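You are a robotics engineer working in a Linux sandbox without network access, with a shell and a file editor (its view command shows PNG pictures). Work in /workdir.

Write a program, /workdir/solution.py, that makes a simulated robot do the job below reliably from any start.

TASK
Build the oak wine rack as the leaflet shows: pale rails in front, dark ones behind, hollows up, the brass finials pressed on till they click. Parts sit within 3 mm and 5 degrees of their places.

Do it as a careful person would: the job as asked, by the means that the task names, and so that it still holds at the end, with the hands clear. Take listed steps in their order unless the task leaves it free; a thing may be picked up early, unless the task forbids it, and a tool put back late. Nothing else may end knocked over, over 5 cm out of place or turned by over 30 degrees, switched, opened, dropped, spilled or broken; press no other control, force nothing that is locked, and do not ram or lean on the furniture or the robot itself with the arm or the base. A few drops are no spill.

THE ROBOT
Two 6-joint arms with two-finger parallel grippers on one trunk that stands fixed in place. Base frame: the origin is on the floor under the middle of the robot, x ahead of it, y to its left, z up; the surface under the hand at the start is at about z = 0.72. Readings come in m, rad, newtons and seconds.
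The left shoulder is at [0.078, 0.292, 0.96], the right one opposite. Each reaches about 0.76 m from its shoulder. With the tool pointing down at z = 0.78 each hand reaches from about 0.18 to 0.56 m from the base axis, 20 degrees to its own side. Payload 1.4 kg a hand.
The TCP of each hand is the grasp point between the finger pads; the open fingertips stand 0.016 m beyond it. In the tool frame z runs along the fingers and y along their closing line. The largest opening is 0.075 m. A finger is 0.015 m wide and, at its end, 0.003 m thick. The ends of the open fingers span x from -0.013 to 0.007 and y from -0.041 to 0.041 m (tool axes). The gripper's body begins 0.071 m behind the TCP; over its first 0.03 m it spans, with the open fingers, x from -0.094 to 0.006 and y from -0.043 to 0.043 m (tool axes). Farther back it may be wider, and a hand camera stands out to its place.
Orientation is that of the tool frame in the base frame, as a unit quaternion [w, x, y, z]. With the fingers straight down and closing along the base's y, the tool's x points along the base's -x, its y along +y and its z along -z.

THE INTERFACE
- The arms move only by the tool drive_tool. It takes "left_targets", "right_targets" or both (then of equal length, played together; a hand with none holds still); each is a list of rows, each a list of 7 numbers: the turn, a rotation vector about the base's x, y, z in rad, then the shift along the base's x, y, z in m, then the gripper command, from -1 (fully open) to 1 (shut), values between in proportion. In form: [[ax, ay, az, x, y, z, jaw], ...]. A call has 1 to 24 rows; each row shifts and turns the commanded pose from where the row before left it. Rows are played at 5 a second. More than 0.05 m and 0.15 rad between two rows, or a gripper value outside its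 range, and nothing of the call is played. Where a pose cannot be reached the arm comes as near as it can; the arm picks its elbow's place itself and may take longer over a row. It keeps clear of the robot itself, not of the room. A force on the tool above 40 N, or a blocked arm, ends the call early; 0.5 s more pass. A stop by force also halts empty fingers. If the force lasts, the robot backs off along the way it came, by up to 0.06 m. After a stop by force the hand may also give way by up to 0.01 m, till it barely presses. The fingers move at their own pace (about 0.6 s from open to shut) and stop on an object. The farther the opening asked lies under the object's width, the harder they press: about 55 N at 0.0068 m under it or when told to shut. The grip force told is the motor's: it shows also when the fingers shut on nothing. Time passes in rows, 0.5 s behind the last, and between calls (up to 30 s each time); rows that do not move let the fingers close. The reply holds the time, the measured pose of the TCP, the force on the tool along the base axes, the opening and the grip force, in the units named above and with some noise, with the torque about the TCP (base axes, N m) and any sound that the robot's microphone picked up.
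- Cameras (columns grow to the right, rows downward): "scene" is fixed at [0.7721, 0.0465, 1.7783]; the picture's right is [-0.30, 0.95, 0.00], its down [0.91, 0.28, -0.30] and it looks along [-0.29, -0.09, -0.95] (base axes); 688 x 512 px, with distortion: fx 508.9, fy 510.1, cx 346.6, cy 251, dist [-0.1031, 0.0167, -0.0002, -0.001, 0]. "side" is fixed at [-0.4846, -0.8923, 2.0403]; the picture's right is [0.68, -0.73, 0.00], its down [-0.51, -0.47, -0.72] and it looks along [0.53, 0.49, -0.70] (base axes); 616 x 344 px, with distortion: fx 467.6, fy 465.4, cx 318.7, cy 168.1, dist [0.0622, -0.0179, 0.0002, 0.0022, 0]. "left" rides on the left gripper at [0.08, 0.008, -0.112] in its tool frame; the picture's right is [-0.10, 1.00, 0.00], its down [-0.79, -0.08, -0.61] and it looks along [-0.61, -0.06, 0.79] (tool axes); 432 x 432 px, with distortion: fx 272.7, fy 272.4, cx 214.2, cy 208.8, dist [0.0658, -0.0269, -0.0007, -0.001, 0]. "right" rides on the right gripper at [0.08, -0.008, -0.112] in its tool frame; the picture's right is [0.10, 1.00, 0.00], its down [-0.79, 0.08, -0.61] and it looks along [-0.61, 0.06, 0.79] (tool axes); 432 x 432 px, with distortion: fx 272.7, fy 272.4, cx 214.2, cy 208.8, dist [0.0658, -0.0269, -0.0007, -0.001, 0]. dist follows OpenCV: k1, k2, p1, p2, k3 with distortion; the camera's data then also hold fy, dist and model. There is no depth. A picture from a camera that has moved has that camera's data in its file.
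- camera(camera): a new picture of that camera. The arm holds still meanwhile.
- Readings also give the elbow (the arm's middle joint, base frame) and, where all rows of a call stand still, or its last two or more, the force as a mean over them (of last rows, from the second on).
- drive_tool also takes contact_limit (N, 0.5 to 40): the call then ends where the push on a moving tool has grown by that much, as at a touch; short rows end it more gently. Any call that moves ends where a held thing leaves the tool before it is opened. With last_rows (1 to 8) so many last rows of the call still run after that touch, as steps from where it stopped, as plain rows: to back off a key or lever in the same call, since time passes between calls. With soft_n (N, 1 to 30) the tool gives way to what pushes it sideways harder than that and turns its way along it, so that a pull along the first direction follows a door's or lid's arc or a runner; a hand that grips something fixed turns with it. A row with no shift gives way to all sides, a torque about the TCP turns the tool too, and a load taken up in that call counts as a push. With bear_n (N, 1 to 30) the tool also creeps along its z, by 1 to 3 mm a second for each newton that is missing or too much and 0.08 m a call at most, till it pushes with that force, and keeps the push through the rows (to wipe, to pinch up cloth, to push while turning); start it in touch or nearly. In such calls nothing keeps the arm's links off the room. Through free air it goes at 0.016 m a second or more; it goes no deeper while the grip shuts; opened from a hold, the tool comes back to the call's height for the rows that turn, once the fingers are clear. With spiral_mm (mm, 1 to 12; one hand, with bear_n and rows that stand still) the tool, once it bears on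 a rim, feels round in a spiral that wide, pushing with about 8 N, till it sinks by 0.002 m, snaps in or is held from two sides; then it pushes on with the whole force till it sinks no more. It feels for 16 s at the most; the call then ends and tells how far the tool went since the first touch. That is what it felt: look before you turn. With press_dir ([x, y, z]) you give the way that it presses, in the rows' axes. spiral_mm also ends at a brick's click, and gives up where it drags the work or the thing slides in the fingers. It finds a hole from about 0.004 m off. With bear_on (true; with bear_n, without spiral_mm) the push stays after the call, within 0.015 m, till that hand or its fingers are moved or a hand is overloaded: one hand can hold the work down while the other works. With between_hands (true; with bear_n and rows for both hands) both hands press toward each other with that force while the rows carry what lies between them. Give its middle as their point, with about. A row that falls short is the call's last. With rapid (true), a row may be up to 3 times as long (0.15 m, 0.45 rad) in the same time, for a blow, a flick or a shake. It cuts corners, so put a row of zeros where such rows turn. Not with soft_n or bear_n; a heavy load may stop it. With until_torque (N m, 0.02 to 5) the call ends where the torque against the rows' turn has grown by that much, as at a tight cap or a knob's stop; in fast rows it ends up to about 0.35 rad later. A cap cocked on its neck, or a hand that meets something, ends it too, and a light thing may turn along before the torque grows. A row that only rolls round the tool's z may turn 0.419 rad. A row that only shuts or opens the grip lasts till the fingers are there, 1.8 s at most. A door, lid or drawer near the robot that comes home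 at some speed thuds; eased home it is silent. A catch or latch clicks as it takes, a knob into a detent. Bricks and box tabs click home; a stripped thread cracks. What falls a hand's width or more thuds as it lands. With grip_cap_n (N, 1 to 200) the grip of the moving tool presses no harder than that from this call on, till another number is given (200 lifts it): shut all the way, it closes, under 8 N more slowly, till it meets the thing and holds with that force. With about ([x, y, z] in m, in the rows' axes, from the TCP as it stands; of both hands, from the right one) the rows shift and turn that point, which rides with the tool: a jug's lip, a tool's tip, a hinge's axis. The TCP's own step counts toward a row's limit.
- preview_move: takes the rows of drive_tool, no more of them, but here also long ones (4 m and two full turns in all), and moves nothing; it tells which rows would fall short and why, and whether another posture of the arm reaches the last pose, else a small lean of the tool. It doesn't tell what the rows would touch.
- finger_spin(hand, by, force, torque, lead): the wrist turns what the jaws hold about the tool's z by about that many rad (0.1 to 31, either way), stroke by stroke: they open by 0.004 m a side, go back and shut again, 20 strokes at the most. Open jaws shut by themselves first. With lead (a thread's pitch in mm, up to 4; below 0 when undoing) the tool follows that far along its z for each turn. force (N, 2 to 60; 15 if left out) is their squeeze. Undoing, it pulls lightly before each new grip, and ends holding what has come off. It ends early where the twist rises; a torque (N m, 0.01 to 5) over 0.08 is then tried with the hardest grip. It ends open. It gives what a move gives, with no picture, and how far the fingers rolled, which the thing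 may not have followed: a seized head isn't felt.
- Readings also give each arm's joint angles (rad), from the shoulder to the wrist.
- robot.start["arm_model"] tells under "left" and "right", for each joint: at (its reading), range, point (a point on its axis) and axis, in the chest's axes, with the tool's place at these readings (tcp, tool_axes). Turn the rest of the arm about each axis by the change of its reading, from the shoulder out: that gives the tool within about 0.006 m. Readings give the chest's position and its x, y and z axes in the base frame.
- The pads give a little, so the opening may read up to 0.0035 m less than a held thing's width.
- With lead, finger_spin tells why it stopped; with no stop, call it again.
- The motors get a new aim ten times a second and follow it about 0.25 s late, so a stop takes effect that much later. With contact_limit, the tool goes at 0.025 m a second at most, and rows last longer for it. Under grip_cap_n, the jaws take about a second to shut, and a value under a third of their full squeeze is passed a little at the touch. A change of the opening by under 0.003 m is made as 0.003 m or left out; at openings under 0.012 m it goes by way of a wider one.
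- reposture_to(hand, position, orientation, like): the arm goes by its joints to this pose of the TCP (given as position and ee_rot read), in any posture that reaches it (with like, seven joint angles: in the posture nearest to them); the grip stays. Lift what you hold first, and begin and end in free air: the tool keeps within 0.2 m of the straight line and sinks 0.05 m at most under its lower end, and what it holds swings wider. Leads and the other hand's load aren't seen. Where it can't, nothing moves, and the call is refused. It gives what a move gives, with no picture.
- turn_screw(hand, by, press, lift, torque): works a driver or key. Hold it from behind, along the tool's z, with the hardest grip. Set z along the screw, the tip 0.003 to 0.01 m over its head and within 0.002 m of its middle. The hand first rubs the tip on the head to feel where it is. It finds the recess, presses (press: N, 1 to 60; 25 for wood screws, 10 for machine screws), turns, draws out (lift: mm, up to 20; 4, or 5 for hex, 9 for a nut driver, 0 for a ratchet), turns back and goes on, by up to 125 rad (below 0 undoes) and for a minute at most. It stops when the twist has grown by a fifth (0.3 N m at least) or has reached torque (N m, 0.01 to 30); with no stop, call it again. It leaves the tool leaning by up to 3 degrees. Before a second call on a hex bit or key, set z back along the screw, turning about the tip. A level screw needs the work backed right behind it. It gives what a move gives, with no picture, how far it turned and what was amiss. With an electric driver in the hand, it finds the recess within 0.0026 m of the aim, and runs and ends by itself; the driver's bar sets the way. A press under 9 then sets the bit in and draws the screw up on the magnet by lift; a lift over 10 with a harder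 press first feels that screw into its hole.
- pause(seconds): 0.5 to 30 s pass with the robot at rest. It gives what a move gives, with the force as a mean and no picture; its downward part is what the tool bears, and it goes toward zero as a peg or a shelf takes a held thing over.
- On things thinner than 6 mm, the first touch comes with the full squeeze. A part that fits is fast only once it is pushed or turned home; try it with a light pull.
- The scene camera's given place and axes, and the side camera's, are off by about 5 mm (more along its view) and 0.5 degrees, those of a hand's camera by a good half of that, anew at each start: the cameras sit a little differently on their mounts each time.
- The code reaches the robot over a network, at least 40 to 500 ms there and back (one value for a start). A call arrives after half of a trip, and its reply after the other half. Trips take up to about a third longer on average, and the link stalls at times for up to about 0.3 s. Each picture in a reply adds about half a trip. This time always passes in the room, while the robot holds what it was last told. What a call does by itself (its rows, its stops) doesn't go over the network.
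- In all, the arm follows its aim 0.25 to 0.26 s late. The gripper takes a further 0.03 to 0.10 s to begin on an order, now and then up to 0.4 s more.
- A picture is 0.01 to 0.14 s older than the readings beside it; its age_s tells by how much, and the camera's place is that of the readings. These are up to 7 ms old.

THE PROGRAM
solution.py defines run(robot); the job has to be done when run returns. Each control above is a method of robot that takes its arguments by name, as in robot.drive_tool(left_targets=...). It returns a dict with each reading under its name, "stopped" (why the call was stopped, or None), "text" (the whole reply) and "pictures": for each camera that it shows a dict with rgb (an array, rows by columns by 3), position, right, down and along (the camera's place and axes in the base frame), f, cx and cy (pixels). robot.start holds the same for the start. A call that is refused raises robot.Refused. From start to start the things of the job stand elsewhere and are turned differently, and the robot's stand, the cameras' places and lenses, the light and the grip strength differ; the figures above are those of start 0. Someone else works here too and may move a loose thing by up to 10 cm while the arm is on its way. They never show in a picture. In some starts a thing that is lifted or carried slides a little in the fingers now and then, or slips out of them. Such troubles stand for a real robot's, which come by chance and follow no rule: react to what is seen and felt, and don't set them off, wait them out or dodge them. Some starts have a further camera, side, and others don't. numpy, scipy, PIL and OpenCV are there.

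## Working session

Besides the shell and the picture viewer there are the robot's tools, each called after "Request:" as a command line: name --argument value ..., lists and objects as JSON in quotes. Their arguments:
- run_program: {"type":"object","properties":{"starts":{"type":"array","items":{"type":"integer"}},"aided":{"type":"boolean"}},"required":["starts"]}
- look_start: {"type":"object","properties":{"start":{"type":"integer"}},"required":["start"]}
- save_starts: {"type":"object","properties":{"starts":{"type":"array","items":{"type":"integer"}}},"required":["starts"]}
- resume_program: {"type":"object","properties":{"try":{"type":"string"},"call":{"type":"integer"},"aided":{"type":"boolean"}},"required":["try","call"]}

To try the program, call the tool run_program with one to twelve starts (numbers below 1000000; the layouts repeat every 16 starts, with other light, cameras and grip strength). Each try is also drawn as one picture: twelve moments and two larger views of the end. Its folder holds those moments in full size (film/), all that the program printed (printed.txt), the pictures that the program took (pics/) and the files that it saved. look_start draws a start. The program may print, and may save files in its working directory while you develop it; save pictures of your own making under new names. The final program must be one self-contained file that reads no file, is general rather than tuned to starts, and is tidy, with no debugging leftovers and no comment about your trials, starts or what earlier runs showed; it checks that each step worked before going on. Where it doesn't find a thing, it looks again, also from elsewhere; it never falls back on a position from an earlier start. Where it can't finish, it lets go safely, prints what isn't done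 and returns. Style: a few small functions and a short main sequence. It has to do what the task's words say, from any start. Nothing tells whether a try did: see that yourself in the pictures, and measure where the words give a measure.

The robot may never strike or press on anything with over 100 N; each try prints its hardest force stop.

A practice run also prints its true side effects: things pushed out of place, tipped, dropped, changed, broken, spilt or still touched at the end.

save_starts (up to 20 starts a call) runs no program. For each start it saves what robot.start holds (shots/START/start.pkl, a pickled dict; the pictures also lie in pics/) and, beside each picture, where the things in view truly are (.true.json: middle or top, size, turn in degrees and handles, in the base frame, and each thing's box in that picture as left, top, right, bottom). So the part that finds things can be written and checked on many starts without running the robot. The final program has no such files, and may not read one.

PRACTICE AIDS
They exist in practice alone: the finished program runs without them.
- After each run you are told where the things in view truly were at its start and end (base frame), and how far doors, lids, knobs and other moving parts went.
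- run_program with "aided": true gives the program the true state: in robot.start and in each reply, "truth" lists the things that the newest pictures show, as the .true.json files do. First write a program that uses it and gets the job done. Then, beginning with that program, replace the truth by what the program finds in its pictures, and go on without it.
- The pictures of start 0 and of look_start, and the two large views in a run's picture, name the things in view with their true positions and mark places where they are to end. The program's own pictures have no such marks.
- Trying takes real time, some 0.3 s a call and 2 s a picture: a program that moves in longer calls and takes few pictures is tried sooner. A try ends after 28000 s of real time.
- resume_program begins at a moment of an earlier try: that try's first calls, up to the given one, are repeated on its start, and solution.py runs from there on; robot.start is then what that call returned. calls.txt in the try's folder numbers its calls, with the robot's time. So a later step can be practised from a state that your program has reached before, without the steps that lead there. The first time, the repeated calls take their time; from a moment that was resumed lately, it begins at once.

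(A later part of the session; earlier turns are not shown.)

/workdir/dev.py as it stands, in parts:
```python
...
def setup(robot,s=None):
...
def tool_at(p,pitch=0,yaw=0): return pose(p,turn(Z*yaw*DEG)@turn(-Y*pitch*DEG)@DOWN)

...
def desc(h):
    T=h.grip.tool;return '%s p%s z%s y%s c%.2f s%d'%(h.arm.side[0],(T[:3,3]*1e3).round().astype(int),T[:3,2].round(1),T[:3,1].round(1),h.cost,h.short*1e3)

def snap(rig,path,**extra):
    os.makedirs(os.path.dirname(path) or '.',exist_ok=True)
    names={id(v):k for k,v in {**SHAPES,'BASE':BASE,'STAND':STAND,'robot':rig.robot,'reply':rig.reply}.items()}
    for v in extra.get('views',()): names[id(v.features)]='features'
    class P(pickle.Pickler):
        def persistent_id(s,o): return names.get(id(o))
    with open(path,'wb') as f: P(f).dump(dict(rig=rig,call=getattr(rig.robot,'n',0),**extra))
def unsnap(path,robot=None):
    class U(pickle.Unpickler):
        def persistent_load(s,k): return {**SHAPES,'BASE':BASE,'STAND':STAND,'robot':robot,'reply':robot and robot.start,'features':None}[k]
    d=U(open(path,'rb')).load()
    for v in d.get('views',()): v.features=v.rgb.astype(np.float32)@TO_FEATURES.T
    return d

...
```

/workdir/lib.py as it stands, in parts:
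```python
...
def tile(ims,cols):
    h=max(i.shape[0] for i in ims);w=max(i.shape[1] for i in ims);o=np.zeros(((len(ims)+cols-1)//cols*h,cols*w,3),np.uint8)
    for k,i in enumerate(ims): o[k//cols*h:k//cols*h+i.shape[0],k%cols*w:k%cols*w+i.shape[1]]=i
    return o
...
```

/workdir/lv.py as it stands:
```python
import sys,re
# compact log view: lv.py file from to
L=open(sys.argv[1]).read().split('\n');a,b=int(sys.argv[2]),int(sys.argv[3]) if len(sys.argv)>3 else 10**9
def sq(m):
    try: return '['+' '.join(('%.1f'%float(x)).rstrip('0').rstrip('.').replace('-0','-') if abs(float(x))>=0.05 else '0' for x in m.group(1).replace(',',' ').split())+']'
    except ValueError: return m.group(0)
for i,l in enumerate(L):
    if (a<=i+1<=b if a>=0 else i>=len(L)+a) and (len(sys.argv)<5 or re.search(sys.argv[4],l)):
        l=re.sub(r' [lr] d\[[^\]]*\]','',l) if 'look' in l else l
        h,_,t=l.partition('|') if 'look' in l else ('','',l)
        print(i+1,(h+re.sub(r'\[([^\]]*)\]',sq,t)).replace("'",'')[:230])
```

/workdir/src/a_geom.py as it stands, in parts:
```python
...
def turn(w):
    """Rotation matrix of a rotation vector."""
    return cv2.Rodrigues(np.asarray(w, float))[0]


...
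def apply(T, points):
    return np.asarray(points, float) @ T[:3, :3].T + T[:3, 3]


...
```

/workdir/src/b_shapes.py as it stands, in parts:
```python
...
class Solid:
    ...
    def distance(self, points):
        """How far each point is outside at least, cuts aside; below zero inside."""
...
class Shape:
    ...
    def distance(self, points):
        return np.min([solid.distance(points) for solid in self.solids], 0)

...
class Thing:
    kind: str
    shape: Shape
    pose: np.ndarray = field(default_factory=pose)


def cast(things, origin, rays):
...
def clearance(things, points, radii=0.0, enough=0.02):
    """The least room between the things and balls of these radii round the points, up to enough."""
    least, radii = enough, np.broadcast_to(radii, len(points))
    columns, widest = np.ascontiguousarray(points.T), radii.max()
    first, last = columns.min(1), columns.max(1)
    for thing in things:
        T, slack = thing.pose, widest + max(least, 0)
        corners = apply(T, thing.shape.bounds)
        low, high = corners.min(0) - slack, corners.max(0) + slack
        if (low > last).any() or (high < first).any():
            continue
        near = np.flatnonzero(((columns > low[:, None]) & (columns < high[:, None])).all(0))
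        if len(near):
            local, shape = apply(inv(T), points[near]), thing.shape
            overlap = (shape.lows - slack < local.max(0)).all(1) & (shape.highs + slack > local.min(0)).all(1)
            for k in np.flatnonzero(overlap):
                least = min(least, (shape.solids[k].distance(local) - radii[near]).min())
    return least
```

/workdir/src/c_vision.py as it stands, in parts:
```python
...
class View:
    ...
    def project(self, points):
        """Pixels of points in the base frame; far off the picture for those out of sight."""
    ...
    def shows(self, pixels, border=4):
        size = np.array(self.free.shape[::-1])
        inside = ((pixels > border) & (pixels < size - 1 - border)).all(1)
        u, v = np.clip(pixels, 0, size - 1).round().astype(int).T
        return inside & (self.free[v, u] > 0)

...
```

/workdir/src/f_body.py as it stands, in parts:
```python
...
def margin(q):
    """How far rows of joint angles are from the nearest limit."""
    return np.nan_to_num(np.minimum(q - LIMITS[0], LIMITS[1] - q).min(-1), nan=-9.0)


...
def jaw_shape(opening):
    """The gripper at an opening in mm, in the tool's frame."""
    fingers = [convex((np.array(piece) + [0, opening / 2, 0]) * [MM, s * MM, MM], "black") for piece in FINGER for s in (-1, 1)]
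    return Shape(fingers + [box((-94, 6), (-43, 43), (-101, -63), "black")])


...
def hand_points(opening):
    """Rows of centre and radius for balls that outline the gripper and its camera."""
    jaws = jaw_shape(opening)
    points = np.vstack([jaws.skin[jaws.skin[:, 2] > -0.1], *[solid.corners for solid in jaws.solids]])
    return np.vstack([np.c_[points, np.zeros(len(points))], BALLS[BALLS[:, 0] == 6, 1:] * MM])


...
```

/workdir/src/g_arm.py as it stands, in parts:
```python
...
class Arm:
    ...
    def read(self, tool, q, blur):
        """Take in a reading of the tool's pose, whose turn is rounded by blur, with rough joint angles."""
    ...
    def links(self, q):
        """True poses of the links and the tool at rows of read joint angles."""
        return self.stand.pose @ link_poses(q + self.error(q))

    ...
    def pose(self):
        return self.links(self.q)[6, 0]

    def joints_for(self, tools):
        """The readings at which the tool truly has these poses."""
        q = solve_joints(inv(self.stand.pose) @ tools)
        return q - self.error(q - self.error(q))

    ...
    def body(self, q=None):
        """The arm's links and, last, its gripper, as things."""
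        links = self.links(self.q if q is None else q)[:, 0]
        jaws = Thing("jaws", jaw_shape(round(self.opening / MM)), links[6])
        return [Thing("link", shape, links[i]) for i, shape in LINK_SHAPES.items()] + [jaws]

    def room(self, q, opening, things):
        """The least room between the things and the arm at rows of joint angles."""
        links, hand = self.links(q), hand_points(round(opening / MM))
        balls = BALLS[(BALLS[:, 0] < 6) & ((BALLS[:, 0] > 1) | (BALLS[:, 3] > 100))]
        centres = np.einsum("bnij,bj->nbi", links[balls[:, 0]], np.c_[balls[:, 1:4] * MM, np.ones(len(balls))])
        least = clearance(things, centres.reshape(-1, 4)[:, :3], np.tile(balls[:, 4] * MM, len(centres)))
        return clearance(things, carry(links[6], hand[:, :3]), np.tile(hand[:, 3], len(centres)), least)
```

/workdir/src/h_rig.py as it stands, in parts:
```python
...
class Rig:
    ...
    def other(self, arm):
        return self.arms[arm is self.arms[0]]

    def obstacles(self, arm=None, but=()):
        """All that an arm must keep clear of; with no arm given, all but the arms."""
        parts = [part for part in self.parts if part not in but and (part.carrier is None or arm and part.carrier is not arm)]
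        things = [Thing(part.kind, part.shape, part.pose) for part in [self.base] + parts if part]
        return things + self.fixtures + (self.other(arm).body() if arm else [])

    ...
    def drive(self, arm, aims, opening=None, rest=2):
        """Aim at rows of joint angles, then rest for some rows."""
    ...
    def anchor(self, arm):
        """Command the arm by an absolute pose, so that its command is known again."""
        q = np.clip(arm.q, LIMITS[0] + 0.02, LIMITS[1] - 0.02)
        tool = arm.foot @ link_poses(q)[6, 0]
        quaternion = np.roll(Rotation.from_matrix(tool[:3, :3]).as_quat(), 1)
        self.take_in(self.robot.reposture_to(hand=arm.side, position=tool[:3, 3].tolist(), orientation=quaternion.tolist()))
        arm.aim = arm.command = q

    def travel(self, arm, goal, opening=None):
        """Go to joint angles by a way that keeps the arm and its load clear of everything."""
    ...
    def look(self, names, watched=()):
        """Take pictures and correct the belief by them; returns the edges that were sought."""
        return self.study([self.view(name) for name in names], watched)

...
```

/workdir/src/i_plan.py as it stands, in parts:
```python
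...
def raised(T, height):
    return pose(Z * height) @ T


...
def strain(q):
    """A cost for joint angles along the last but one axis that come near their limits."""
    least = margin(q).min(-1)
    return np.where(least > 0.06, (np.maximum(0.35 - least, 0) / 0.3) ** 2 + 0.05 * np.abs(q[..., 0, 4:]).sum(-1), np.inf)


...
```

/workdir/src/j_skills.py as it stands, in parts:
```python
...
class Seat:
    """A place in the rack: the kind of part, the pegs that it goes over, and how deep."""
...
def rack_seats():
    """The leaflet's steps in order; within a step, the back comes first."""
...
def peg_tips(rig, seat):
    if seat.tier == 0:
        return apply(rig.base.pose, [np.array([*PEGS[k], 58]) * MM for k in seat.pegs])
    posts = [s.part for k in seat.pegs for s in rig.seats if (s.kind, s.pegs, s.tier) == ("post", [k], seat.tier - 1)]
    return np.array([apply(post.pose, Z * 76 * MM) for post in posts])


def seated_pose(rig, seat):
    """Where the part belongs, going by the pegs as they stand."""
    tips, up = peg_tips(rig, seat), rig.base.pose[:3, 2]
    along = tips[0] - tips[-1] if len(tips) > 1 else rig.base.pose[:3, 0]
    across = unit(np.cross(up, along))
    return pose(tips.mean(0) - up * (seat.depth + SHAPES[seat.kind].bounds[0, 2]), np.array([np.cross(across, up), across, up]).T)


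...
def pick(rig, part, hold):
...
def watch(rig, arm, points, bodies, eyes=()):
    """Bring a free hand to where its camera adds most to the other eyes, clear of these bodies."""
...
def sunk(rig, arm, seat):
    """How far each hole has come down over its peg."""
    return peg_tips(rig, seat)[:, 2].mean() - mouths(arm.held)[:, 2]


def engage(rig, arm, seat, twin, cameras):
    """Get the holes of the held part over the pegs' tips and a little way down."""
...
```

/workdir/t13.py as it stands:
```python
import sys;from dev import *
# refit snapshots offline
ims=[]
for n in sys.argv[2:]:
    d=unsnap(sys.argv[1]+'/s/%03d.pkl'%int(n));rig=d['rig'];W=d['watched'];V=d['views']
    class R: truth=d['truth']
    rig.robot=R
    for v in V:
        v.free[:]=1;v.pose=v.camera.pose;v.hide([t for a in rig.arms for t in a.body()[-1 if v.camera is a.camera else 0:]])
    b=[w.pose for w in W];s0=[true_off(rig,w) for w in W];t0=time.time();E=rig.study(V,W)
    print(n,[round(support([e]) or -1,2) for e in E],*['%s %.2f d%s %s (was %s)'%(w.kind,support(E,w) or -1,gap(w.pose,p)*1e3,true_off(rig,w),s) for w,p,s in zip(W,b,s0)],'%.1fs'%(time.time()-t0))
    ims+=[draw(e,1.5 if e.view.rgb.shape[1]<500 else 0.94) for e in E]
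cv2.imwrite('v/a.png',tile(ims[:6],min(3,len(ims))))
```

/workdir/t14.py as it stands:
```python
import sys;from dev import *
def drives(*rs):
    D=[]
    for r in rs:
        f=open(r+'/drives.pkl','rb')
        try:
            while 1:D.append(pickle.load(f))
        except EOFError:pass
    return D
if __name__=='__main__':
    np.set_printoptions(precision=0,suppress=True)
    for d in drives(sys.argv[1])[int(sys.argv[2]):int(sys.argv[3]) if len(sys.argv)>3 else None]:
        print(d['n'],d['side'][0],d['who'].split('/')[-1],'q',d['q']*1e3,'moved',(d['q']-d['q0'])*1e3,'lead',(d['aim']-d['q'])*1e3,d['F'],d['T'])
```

View /workdir/v/a.png

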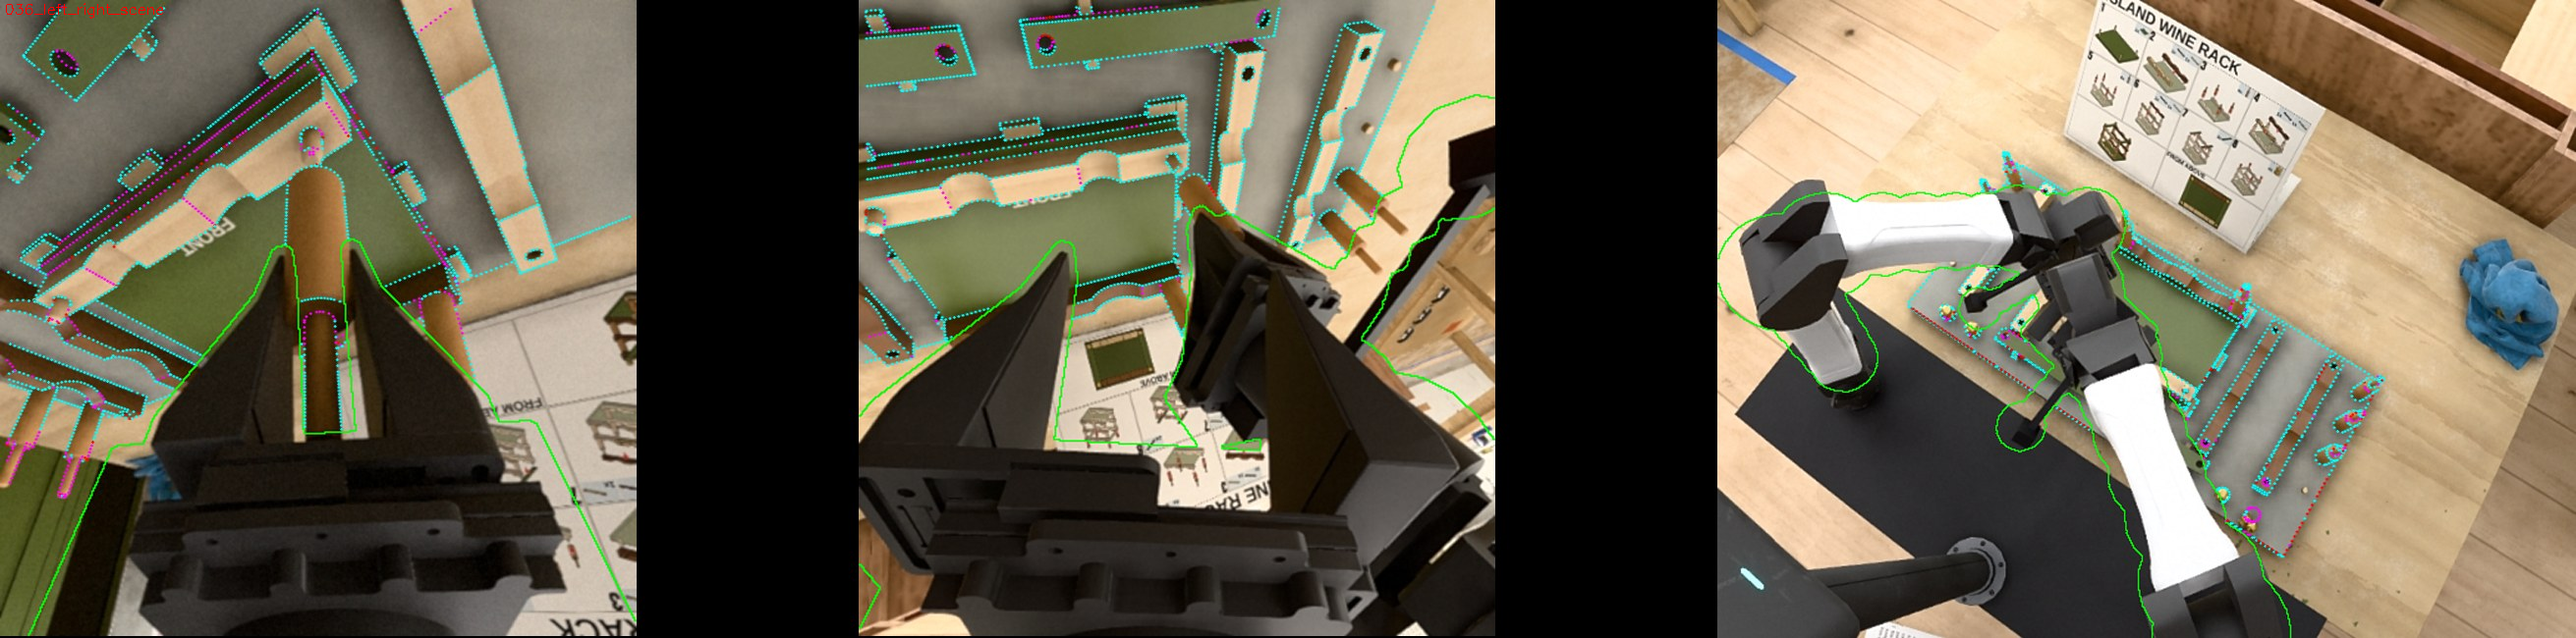

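```bash
cd /workdir && cat > t16.py <<'E'
import sys;from dev import *
def between_arms(rig,read=False):
    a,b=rig.arms;m=rig.belief.mean.copy()
    if read: rig.belief.mean=0*m
    L=a.links(a.q)[:,0];best=[]
    for row in BALLS:
        p=apply(L[row[0]],row[1:4]*MM)[None]
        for t,n in zip(b.body(),(1,2,3,4,6,'jaw')): best.append((round(clearance([t],p,row[4]*MM,0.2)*1e3),tuple(row.tolist()),n))
    for t,n in zip(b.body(),(1,2,3,4,6,'jaw')): best.append((round(clearance([t],apply(L[6],hand_points(24)[:,:3]),0,0.2)*1e3),'jaw',n))
    rig.belief.mean=m
    return sorted(best,key=lambda x:x[0])[:2]
if __name__=='__main__':
  for n in sys.argv[2:]:
    rig=unsnap(sys.argv[1]+'/s/%03d.pkl'%int(n))['rig'];print(n,between_arms(rig),between_arms(rig,True))
E
OMP_NUM_THREADS=1 python3 t16.py runs/011_start14 8 16 24 30 36 37 56;  grep -n "==\|scene" runs/011_start30/log.txt | cut -c1-80; python3 lv.py runs/011_start30/log.txt 1 1000 "look.*post|look.*dark" | cut -c1-150 | tail -42
```

```text
8 [(48, 'jaw', 'jaw'), (74, 'jaw', 4)] [(41, 'jaw', 'jaw'), (66, 'jaw', 4)]
16 [(39, (3, 0, 0, 0, 44), 'jaw'), (52, (2, 205, 0, 60, 36), 'jaw')] [(33, (3, 0, 0, 0, 44), 'jaw'), (42, (2, 205, 0, 60, 36), 'jaw')]
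24 [(49, 'jaw', 'jaw'), (61, (4, 40, 0, 0, 36), 'jaw')] [(46, 'jaw', 'jaw'), (49, (4, 40, 0, 0, 36), 'jaw')]
30 [(67, 'jaw', 'jaw'), (82, 'jaw', 4)] [(60, 'jaw', 'jaw'), (75, 'jaw', 4)]
36 [(20, (3, 40, 0, 30, 35), 'jaw'), (22, (4, 0, 0, 0, 40), 'jaw')] [(6, (3, 40, 0, 30, 35), 'jaw'), (6, (4, 0, 0, 0, 40), 'jaw')]
37 [(18, (3, 40, 0, 30, 35), 'jaw'), (20, (4, 0, 0, 0, 40), 'jaw')] [(7, (3, 40, 0, 30, 35), 'jaw'), (10, (4, 0, 0, 0, 40), 'jaw')]
56 [(16, (3, 40, 0, 30, 35), 'jaw'), (20, (4, 0, 0, 0, 40), 'jaw')] [(7, (3, 40, 0, 30, 35), 'jaw'), (9, (4, 0, 0, 0, 40), 'jaw')]
8:== dark rail [0, 1] r p[0 0 9] z[-0.5  0.  -0.9] y[-0. -1. -0.] c0.47 s0 r p[0
21: look#7 ['right', 'left', 'scene'] [0.83, 0.95, 0.83] l d[ 0.33  0.85 -3.41 1
34:== pale rail [2, 3] l p[0 0 9] z[ 0.  0. -1.] y[0. 1. 0.] c0.34 s0 l p[0 0 9]
51: look#14 ['left', 'right', 'scene'] [0.88, 0.88, 0.84] l d[-0.37  0.12  0.41 
82:== post [0] l p[ 0  0 22] z[-0.3  0.  -1. ] y[-0. -1. -0.] c0.00 s0 l p[ 0  0
95: look#23 ['left', 'right', 'scene'] [0.87, 0.93, 0.79] l d[-0.56 -0.15 -0.14 
106:== post [1] r p[ 0  0 22] z[ 0.3  0.  -1. ] y[0. 1. 0.] c0.00 s0 r p[ 0  0 2
119: look#30 ['right', 'left', 'scene'] [0.83, 0.93, 0.8] l d[-0.75 -1.13  0.41 
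136:== post [2] l p[ 0  0 22] z[ 0.3  0.  -1. ] y[0. 1. 0.] c0.00 s0 l p[ 0  0 2
149: look#37 ['left', 'right', 'scene'] [0.84, 0.87, 0.83] l d[-0.62 -0.32  0.57
162:== post [3] r p[ 0  0 22] z[ 0.3  0.  -1. ] y[0. 1. 0.] c0.01 s0 r p[ 0  0 2
175: look#44 ['right', 'left', 'scene'] [0.79, 0.85, 0.84] l d[-0.49 -0.22 -0.37
193:== dark rail [0, 1] r p[0 0 9] z[ 0.5  0.  -0.9] y[0. 1. 0.] c0.47 s0 r p[0 
205: look#52 ['right', 'left', 'scene'] [0.89, 0.91, 0.77] l d[ 0.63 -0.05 -0.27
227:== pale rail [2, 3] l p[0 0 9] z[ 0.3  0.  -1. ] y[0. 1. 0.] c0.47 s0 l p[0 
27  look#9 [right, left] [0.78, 0.96]  dark rail 0.9 d[-.4 0.3 -.2 -2 -1.1 1.2] est-true [0.1 -.5 0.6] tilt 0
32  look#10 [right, left] [0.72, 0.93]  dark rail 0.89 d[0 0.3 0.3 -.7 0 0.7] est-true [0 0.3 0.3] tilt 0
85  look#20 [left] [0.86]  post 0.83 d[0.2 0 0 -.2 -.2 0] est-true [0 -.1 -.1] tilt 0
87  look#21 [left] [0.84]  post 0.76 d[0.2 0.1 0 -.6 0 0] est-true [0.2 0 -.1] tilt 0
92  look#22 [left] [0.86]  post 0.85 d[0.5 -.2 0 -2.8 7.1 -.1] est-true [0.8 -.1 -.5] tilt 0
95  look#23 [left, right, scene] [0.87, 0.93, 0.79]  post 0.71 d[-.9 0.1 0.1 0.6 -.8 -.9] est-true [0.7 0 0.1] tilt 0
97  look#24 [left, right] [0.87, 0.94]  post 0.63 d[-.5 -.1 -.1 0.7 0.8 -.3] est-true [0.8 -.8 0.5] tilt 0
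100  look#25 [left, right] [0.87, 0.94]  post 0.59 d[-.1 0 0.1 0.3 0.8 0] est-true [0.3 -.1 0.2] tilt 0
104  look#26 [left, right] [0.86, 0.93]  post 0.53 d[-.2 -.6 0.1 2.1 -3 0] est-true [-.2 0.3 0.1] tilt 0
109  look#27 [right] [0.8]  post 0.9 d[0 -.2 0 -.2 -.6 0] est-true [0 0 0] tilt 0
111  look#28 [right] [0.79]  post 0.77 d[0.1 0.1 0 0.4 -.1 0] est-true [0.1 0 0] tilt 0
116  look#29 [right] [0.75]  post 0.82 d[0.5 0.2 0.3 0.5 0.6 -.8] est-true [0 0.3 -.2] tilt 0
119  look#30 [right, left, scene] [0.83, 0.93, 0.8]  post 0.78 d[-.6 -.7 0.3 -1.3 -2.1 -.9] est-true [0.4 0.5 1.3] tilt 0
121  look#31 [right, left] [0.79, 0.92]  post 0.7 d[-.4 -.1 -.1 -1.1 0.2 0.9] est-true [-.3 0.6 1.2] tilt 0
129  look#32 [right, left] [0.79, 0.91]  post 0.67 d[-.4 0.3 -.2 -.4 -.4 2.1] est-true [-.1 0.5 1.2] tilt 1
134  look#33 [right, left] [0.82, 0.93]  post 0.73 d[0.4 0 0.2 -1.6 -1.6 0] est-true [-.6 0 0.2] tilt 0
139  look#34 [left] [0.86]  post 0.84 d[0.1 -.1 0 -.6 -.2 -.1] est-true [-.1 0 0.2] tilt 0
141  look#35 [left] [0.83]  post 0.77 d[0.2 0 0 -.5 0.2 -.1] est-true [0.1 0 0.2] tilt 0
146  look#36 [left] [0.77]  post 0.76 d[1.1 -.1 -.2 -7.4 6.1 0] est-true [0.4 0.8 -.4] tilt 0
149  look#37 [left, right, scene] [0.84, 0.87, 0.83]  post 0.91 d[-.9 -.1 0.9 -2.4 -1.1 -.5] est-true [0.7 0.1 0.5] tilt 1
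151  look#38 [left, right] [0.85, 0.86]  post 0.92 d[0.2 0.6 -.1 1.7 -2.5 1.1] est-true [0.6 -.2 0.3] tilt 0
155  look#39 [left, right] [0.84, 0.86]  post 0.88 d[0.1 0.2 -.1 1.9 -1.7 -2.2] est-true [0.6 -.6 0.5] tilt 0
160  look#40 [left, right] [0.86, 0.85]  post 0.85 d[0.1 -.1 -.1 1 -2.2 0] est-true [0 -.1 -.1] tilt 0
165  look#41 [right] [0.72]  post 0.82 d[0.1 -.1 0 0.2 -.5 0] est-true [0 -.2 0.1] tilt 0
167  look#42 [right] [0.64]  post 0.76 d[0.3 0 0 0.3 -.1 0] est-true [0.3 -.2 0.1] tilt 0
172  look#43 [right] [0.73]  post 0.84 d[0.5 0 0.3 -10 4.1 -.1] est-true [1.1 0.3 0.5] tilt 1
175  look#44 [right, left, scene] [0.79, 0.85, 0.84]  post 0.89 d[-.8 -.4 0.7 0.7 0.2 3.1] est-true [0.2 0.2 0.4] tilt 0
177  look#45 [right, left] [0.79, 0.85]  post 0.86 d[-.3 0.2 -.1 0.5 0.5 0.9] est-true [0.1 0.3 0.8] tilt 0
182  look#46 [right, left] [0.8, 0.83]  post 0.89 d[-.5 0.5 0.1 1.6 0.5 2.8] est-true [-.6 0 0.6] tilt 1
186  look#47 [right, left] [0.8, 0.84]  post 0.9 d[0.1 -.1 0.1 0 0.1 -.2] est-true [-.3 0.5 0.8] tilt 1
191  look#48 [right, left] [0.84, 0.85]  post 0.95 d[-.4 0.3 0.1 -.6 -1.6 0] est-true [-.4 0.3 0.1] tilt 0
196  look#49 [right] [0.87]  dark rail 0.99 d[-.2 0 0 0.1 0.1 -.4] est-true [-.1 -.1 -.1] tilt 0
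198  look#50 [right] [0.84]  dark rail 0.81 d[0 -.1 0 0 0 0.1] est-true [-.2 -.2 -.1] tilt 0
202  look#51 [right] [0.86]  dark rail 0.9 d[-.1 0.7 -.7 4.2 0.1 -2.4] est-true [-.4 0.6 0.2] tilt 0
205  look#52 [right, left, scene] [0.89, 0.91, 0.77]  dark rail 0.84 d[-1.2 -.8 -1.1 -5.2 1.7 4] est-true [0 0.4 0.7] tilt 0
207  look#53 [right, left] [0.86, 0.89]  dark rail 0.87 d[-.7 0.8 -.3 0.1 0.7 0.8] est-true [-.3 0.6 0.3] tilt 1
209  look#54 [right, left] [0.87, 0.89]  dark rail 0.87 d[-.1 0.1 0 -.1 -.3 0] est-true [-.4 0.7 0.4] tilt 1
211  look#55 [right, left] [0.87, 0.89]  dark rail 0.87 d[-.1 0.1 0 0 -.2 0.1] est-true [-.6 0.8 0.4] tilt 1
213  look#56 [right, left] [0.88, 0.89]  dark rail 0.86 d[-.1 0.1 0.1 0.1 -.3 0.2] est-true [-.7 0.8 0.5] tilt 1
216  look#57 [right, left] [0.88, 0.91]  dark rail 0.88 d[-.1 0.3 0.6 1.3 -.3 0.1] est-true [-.1 0.6 0] tilt 0
221  look#58 [right, left] [0.89, 0.91]  dark rail 0.88 d[0.3 -.4 0.1 -1.8 -1.6 -1.5] est-true [-.1 0.6 0.7] tilt 0
225  look#59 [right, left] [0.88, 0.89]  dark rail 0.86 d[0.1 0.4 0.3 0.2 -.4 -1.1] est-true [0 0.1 0.6] tilt 0
```

```bash
cd /workdir
cat > t17.py <<'E'
import sys;from dev import *
C=[]
for f in sorted(glob.glob('runs/011_start30/s/*.pkl'))+sorted(glob.glob('runs/011_start14/s/*.pkl'))[:36]:
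    d=unsnap(f);rig=d['rig']
    for v in d['views']:
        for p in rig.parts:
            if p.kind=='finial' and v.rgb.shape[1]<500:
                c=p.pose[:3,3];px=v.project(c[None]);s=c-v.pose[:3,3];r=np.linalg.norm(s)
                if v.shows(px,25)[0]: C.append((r,np.degrees(np.arcsin(-s[2]/r)),f,v,px[0]))
C.sort(key=lambda c:c[0]*(1+c[1]/40));ims=[];seen=set()
for r,el,f,v,px in C:
    k=(f[:16],round(r*50),round(el/8))
    if k in seen:continue
    seen.add(k);h=int(272*0.028/r);im=cv2.resize(cv2.getRectSubPix(v.rgb[...,::-1].copy(),(2*h,2*h),tuple(px)),(320,320),interpolation=cv2.INTER_CUBIC);cv2.putText(im,'%.2f %d'%(r,el),(3,15),0,.5,(0,0,255));ims.append(im)
cv2.imwrite('v/a.png',tile(ims[:10],5))
E
OMP_NUM_THREADS=1 python3 t17.py
```

```text
(no output)
```

View /workdir/v/a.png

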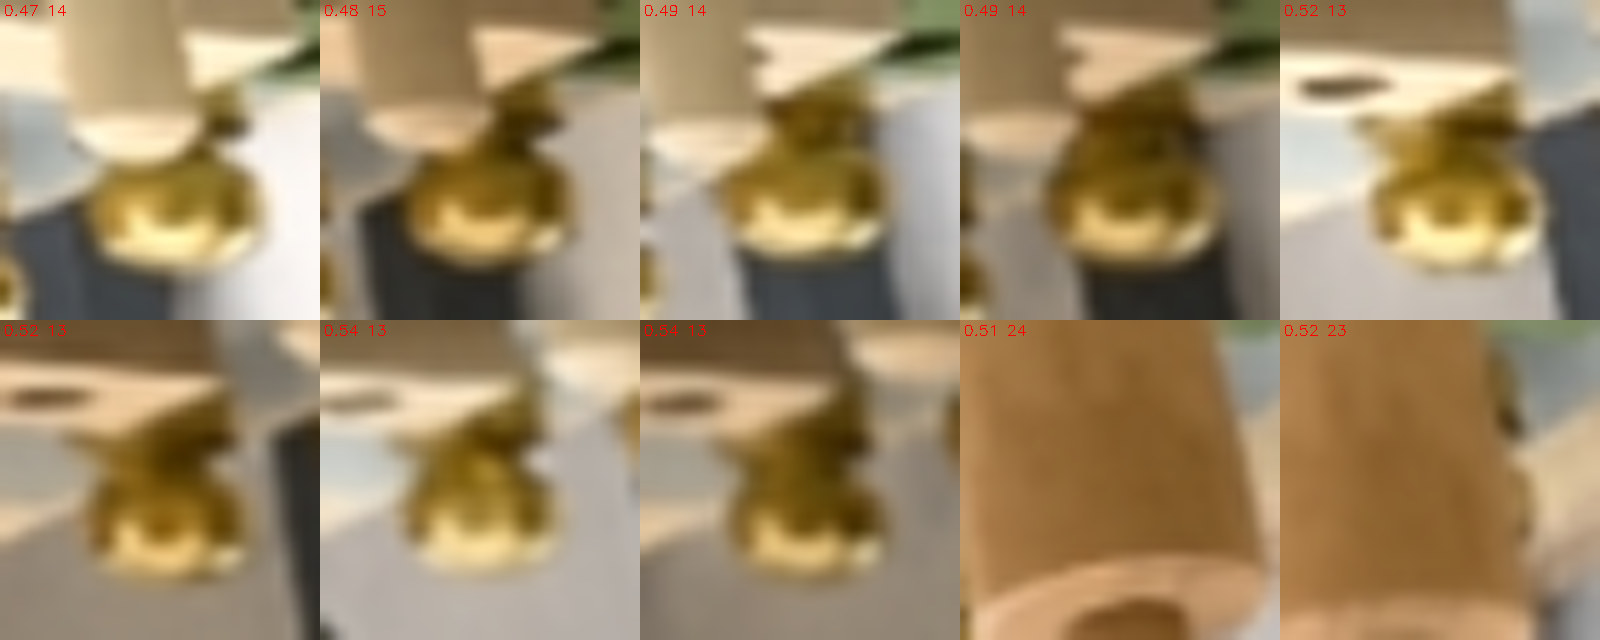

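```bash
cd /workdir && python3 - <<'E'
p='src/b_shapes.py';s=open(p).read()
s=s.replace('''    pose: np.ndarray = field(default_factory=pose)
''','''    pose: np.ndarray = field(default_factory=pose)
    berth: float = 0.0
''')
s=s.replace("T, slack = thing.pose, widest + max(least, 0)","T, slack = thing.pose, widest + max(least, 0) + thing.berth")
s=s.replace("least = min(least, (shape.solids[k].distance(local) - radii[near]).min())","least = min(least, (shape.solids[k].distance(local) - radii[near]).min() - thing.berth)")
open(p,'w').write(s)
p='src/g_arm.py';s=open(p).read()
s=s.replace('''        jaws = Thing("jaws", jaw_shape(round(self.opening / MM)), links[6])
        return [Thing("link", shape, links[i]) for i, shape in LINK_SHAPES.items()] + [jaws]''','''        jaws = Thing("jaws", jaw_shape(round(self.opening / MM)), links[6], 0.02)
        return [Thing("link", shape, links[i], 0.02) for i, shape in LINK_SHAPES.items()] + [jaws]''')
open(p,'w').write(s)
E
cp solution.py exp_direct.py
cat > solution.py <<'E'
import sys;sys.path.insert(0,'/workdir')
from exp_direct import *
def run(robot):
    rig,O=setup(Spy(robot));rig.seats=rack_seats()
    def park(a): rig.travel(a,a.joints_for(tool_at([0.3,0.4*a.sign,1.02],20,-50*a.sign)),0.075)
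    for a in rig.arms: rig.anchor(a);park(a);rig.look([a.side])
    seat=Seat('finial',[2],0,10*MM)
    c,part,h,p=direct(rig,seat);log('==',seat.kind,seat.pegs,desc(h),desc(p));arm=h.arm;o=rig.other(arm)
    pick(rig,part,h)
    rig.travel(arm,arm.joints_for(raised(seated_pose(rig,seat),0.06)@p.twin@inv(part.local)))
    c=part.pose[:3,3]
    for far,above in((0.17,5),(0.17,35)):
        C=[]
        for around,roll in itertools.product(range(0,360,10),range(-180,180,15)):
            R=turn(Z*around*DEG)@turn(Y*above*DEG)@turn(X*roll*DEG)@np.array([Y,Z,X]).T
            C.append(pose(c-far*R[:,2],R@turn(-0.4*X)))
        q=o.joints_for(np.array(C)@inv(o.camera.local));k=[k for k in np.argsort(strain(q[:,None])) if margin(q[k])>0.08 and o.room(q[k],0.075,rig.obstacles(o))>0.008]
        if k: rig.travel(o,q[k[0]]);rig.look([arm.side,o.side],[part])
    cameras=[arm.side]+watch(rig,o,peg_tips(rig,seat),arm.body(arm.joints_for(seated_pose(rig,seat)@p.twin@inv(part.local))),[arm.camera.pose])
    snap(rig,'a.pkl');log('call',rig.robot.n)
    try: engage(rig,arm,seat,p.twin,cameras)
    except Trouble as t: log(t)
    rig.look(cameras,[part])
    for F in (5,10,15,20,25,30,35,0):
        arm.push=-F*Z;rig.drive(arm,[arm.aim]);log('push',F,'sunk',sunk(rig,arm,seat)*1e3,'lead',(arm.aim-arm.q)*1e3,rig.reply[arm.side+'_contact_force'],rig.reply[arm.side+'_ft_torque'],arm.opening)
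    rig.look(cameras,[part])
E
```

```text
(no output)
```

Request:
run_program --starts '[0]' --aided true

```text
start 0: the program crashed; ended at 101 s after 50 calls; force stops 0; side effects: wine rack finial0 is still touched; picture: runs/012_start0/film.png
truly, at the start (base frame, m): pale neck rail middle [0.45, 0.09, 0.75], turned 0.0 degrees; dark bottle rail middle [0.45, -0.27, 0.75], turned 0.0 degrees; turned post middle [0.55, 0.262, 0.793], turned -90.0 degrees; turned post middle [0.488, 0.262, 0.793], turned -90.0 degrees; turned post middle [0.426, 0.262, 0.793], turned -90.0 degrees; turned post middle [0.364, 0.262, 0.793], turned -90.0 degrees; pale neck rail middle [0.45, 0.146, 0.75], turned 0.0 degrees; dark bottle rail middle [0.45, -0.326, 0.75], turned 0.0 degrees; turned post middle [0.55, -0.442, 0.793], turned -90.0 degrees; turned post middle [0.488, -0.442, 0.793], turned -90.0 degrees; turned post middle [0.426, -0.442, 0.793], turned -90.0 degrees; turned post middle [0.364, -0.442, 0.793], turned -90.0 degrees; pale neck rail middle [0.45, 0.202, 0.75], turned 0.0 degrees; dark bottle rail middle [0.45, -0.382, 0.75], turned 0.0 degrees; side tie middle [0.307, 0.02, 0.751], turned 0.0 degrees; side tie middle [0.307, -0.2, 0.751], turned 0.0 degrees
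truly, at the end (base frame, m): pale neck rail middle [0.45, 0.09, 0.75], turned 0.0 degrees; dark bottle rail middle [0.45, -0.27, 0.75], turned 0.0 degrees; turned post middle [0.55, 0.262, 0.793], turned -90.0 degrees; turned post middle [0.488, 0.262, 0.793], turned -90.0 degrees; turned post middle [0.426, 0.262, 0.793], turned -90.0 degrees; turned post middle [0.364, 0.262, 0.793], turned -90.0 degrees; pale neck rail middle [0.45, 0.146, 0.75], turned 0.0 degrees; dark bottle rail middle [0.45, -0.326, 0.75], turned 0.0 degrees; turned post middle [0.55, -0.442, 0.793], turned -90.0 degrees; turned post middle [0.488, -0.442, 0.793], turned -90.0 degrees; turned post middle [0.426, -0.442, 0.793], turned -90.0 degrees; turned post middle [0.364, -0.442, 0.793], turned -90.0 degrees; pale neck rail middle [0.45, 0.202, 0.75], turned 0.0 degrees; dark bottle rail middle [0.45, -0.382, 0.75], turned 0.0 degrees; side tie middle [0.307, 0.02, 0.751], turned 0.0 degrees; side tie middle [0.307, -0.2, 0.751], turned 0.0 degrees
Traceback (most recent call last):
  File "solution.py", line 25, in run
    arm.push=-F*Z;rig.drive(arm,[arm.aim]);log('push',F,'sunk',sunk(rig,arm,seat)*1e3,'lead',(arm.aim-arm.q)*1e3,rig.reply[arm.side+'_contact_force'],rig.reply[arm.side+'_ft_torque'],arm.opening)
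                  ~~~~~~~~~^^^^^^^^^^^^^^^
  File "/workdir/dev.py", line 89, in drive
    try: _drive(self,arm,aims,*a,**k)
         ~~~~~~^^^^^^^^^^^^^^^^^^^^^^
  File "/workdir/src/h_rig.py", line 98, in drive
    raise Trouble(why)
lib.Trouble: stopped in row 3 (right hand): the arm was blocked; the commanded pose is now the measured one
```

```bash
cd /workdir && python3 lv.py runs/012_start0/log.txt 7 200; cat > t17.py <<'E'
import sys;from dev import *
ims=[]
for n in sys.argv[2:]:
    d=unsnap(sys.argv[1]+'/s/%03d.pkl'%int(n));p=d['watched'][0]
    for v in d['views']:
        c=p.pose[:3,3];px=v.project(c[None])[0];r=np.linalg.norm(c-v.pose[:3,3]);h=int(272*0.028/r)
        im=cv2.resize(cv2.getRectSubPix(v.rgb[...,::-1].copy(),(2*h,2*h),tuple(px)),(400,400),interpolation=cv2.INTER_CUBIC);cv2.putText(im,'%s %.2f'%(n,r),(3,15),0,.5,(0,0,255));ims.append(im)
cv2.imwrite('v/a.png',tile(ims,4))
E
OMP_NUM_THREADS=1 python3 t17.py runs/012_start0 5 6 7 8 9; ls runs/012_start0/o
```

```text
7 == finial [2] r p[0 0 4] z[-.7 0 -.7] y[0 -1 0] c0.56 s0 r p[0 0 4] z[-.7 0 -.7] y[0 -1 0] c0.00 s0
8   travel right left [-1.6 -11.7 -1.2 -2.5 3.5 -1] cpu 0.1 clock 22.0
9  look#4 [right] [0.64]  finial 0.78 d[-.2 0.2 0 0.1 0.1 0] 
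10   slide [7.8 20.7 -9.7] left [0 1.3 2.4 8.7 -2.5 1.3] F [-.9 -.8 0.3] w 42.1
11  look#5 [right] [0.62]  finial 0.8 d[0 0.1 0 0.1 0 0] 
12   slide [6.3 11.9 -10.3] left [0.3 -1 0.9 3.3 -1.5 1.6] F [-.9 -1.6 0.6] w 42.1
13   settle [0.3 -1 0.9 0.2 -.1 0.1] -> [0.3 -1 0.9 0.2 -.1 0.1]
14   slide [0 0 40] left [1.4 1.5 4 6.3 -1.7 -.7] F [0.3 0.6 -2.6] w 19.8
15  look#6 [right] [0.76]  finial 0.64 d[0.5 0 0.2 -2.8 -.9 0.3] 
16   travel right left [2.9 6.6 -13 5.5 -1.6 6.6] cpu 0.0 clock 36.6
17   travel left left [-.6 -21.7 35.1 -16.2 -1.8 -14.8] cpu 0.0 clock 41.6
18  look#7 [right, left] [0.81, 0.66]  finial 0.65 d[1.8 1.2 -.5 -6.7 3.3 0.5] 
19   travel left left [-.9 -.6 -14.1 6.9 2 0.8] cpu 0.1 clock 47.8
20  look#8 [right, left] [0.84, 0.82]  finial 0.57 d[-.1 -.1 0.2 -4.8 0.6 0.3] 
21   travel left left [2.3 3.2 -8.9 1.7 0.3 2.5] cpu 0.1 clock 60.6
22 call 25
23   slide [-1 2.5 -43.7] left [0.8 3 2.4 12.1 -11.1 -1.8] F [0.8 -1.1 0.4] w 19.8
24  look#9 [right, left] [0.69, 0.83]  finial 0.38 d[-.3 0.5 0.6 6.8 -5.5 0.8] 
25   settle [2.3 3.8 -.1 0.2 -.2] -> [2.3 3.8 -.1 0.2 -.2]
26  look#10 [right, left] [0.67, 0.84]  finial 0.47 d[-.5 -.2 -.2 4.8 -7 0.5] 
27   settle [2.7 4 0 0 0.1] -> [2.7 4 0 0 0.1]
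28  look#11 [right, left] [0.68, 0.85]  finial 0.49 d[-1.1 -.9 -.1 4 -7.3 0.8] 
29   settle [3.7 4.8 0 -.1 0.3] -> [3.7 4.8 0 -.1 0.3]
30  look#12 [right, left] [0.68, 0.83]  finial 0.42 d[-.3 -.1 -.3 -1.7 -.9 0.4] 
31   settle [3.9 4.8 0.1 -.1 0.4] -> [3.9 4.8 0.1 -.1 0.4]
32   slide [3.2 3.9 2.3] left [2.5 2 2.2 4.4 -3.7 -5.8] F [-1.5 -.6 0.1] w 19.8
33  look#13 [right, left] [0.67, 0.85]  finial 0.55 d[1.6 1.7 -.1 4.5 -5.7 -1.5] 
34    step want [0 3.5 0 -12.3 0 -4.3] got [0.3 6.8 -6.1 -12.9 -.5 -9.2] lead [2.8 11.6 -12.3 -12 0.4 0.4] F [-.8 -1 -.6]
35    step want [0 0 0 8 0 0] got [1.1 -.7 -.1 9.2 -.2 2.2] lead [1.7 12.3 -12.3 8.1 0.6 -1.8] F [-.7 -.4 -1]
36   settle [1.9 1.3 0.1 0 0.1] -> [-.1 -.2 0.3 0 0.3]
37  look#14 [right, left] [0.69, 0.84]  finial 0.41 d[-.7 -.6 0.9 -.8 1.3 -.3] 
38    step want [0 25.8 0 0 0 0] got [-1.4 22.7 -4 -4.8 2.3 -3.3] lead [2.9 14.9 -7.3 13.8 -1.5 0.7] F [-1.6 -.5 0.8]
39    step want [0 7.4 0 0 0 0] got [0.2 5.6 -.3 -2.9 -1.9 0.9] lead [2.7 16.8 -7.1 16.7 0.4 -.3] F [-1 -1.1 1.1]
40  look#15 [right, left] [0.7, 0.85]  finial 0.68 d[0.3 0.4 0.6 1.9 -4.9 0.9] 
41 push 5 sunk [11.2] lead [-.5 1 -6.7 21.1 -.9 -1.4] [1.7 0.6 2.4] [0 0 0] 0.0198
42 push 10 sunk [12.7] lead [2 -1.8 -7.1 16.7 -4.7 -1.8] [0.3 0.7 6.7] [0 0 0] 0.0198
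43 push 15 sunk [14.9] lead [2.5 -5.3 -3.2 5.2 -8.2 0.2] [0.2 2.5 12.4] [0 0 0] 0.0198
44    STOP drive_tool stopped in row 3 (right hand): the arm was blocked; the commanded pose is now the measured one
45    TEXT stops so far: 1
46    TEXT stopped in row 3 (right hand): the arm was blocked; the commanded pose is now the measured one
47    TEXT stops so far: 1
48 
001_start.jpg
002_left.jpg
003_right.jpg
004_right.jpg
005_right.jpg
006_right.jpg
007_right_left.jpg
008_right_left.jpg
009_right_left.jpg
010_right_left.jpg
011_right_left.jpg
012_right_left.jpg
013_right_left.jpg
014_right_left.jpg
015_right_left.jpg
```

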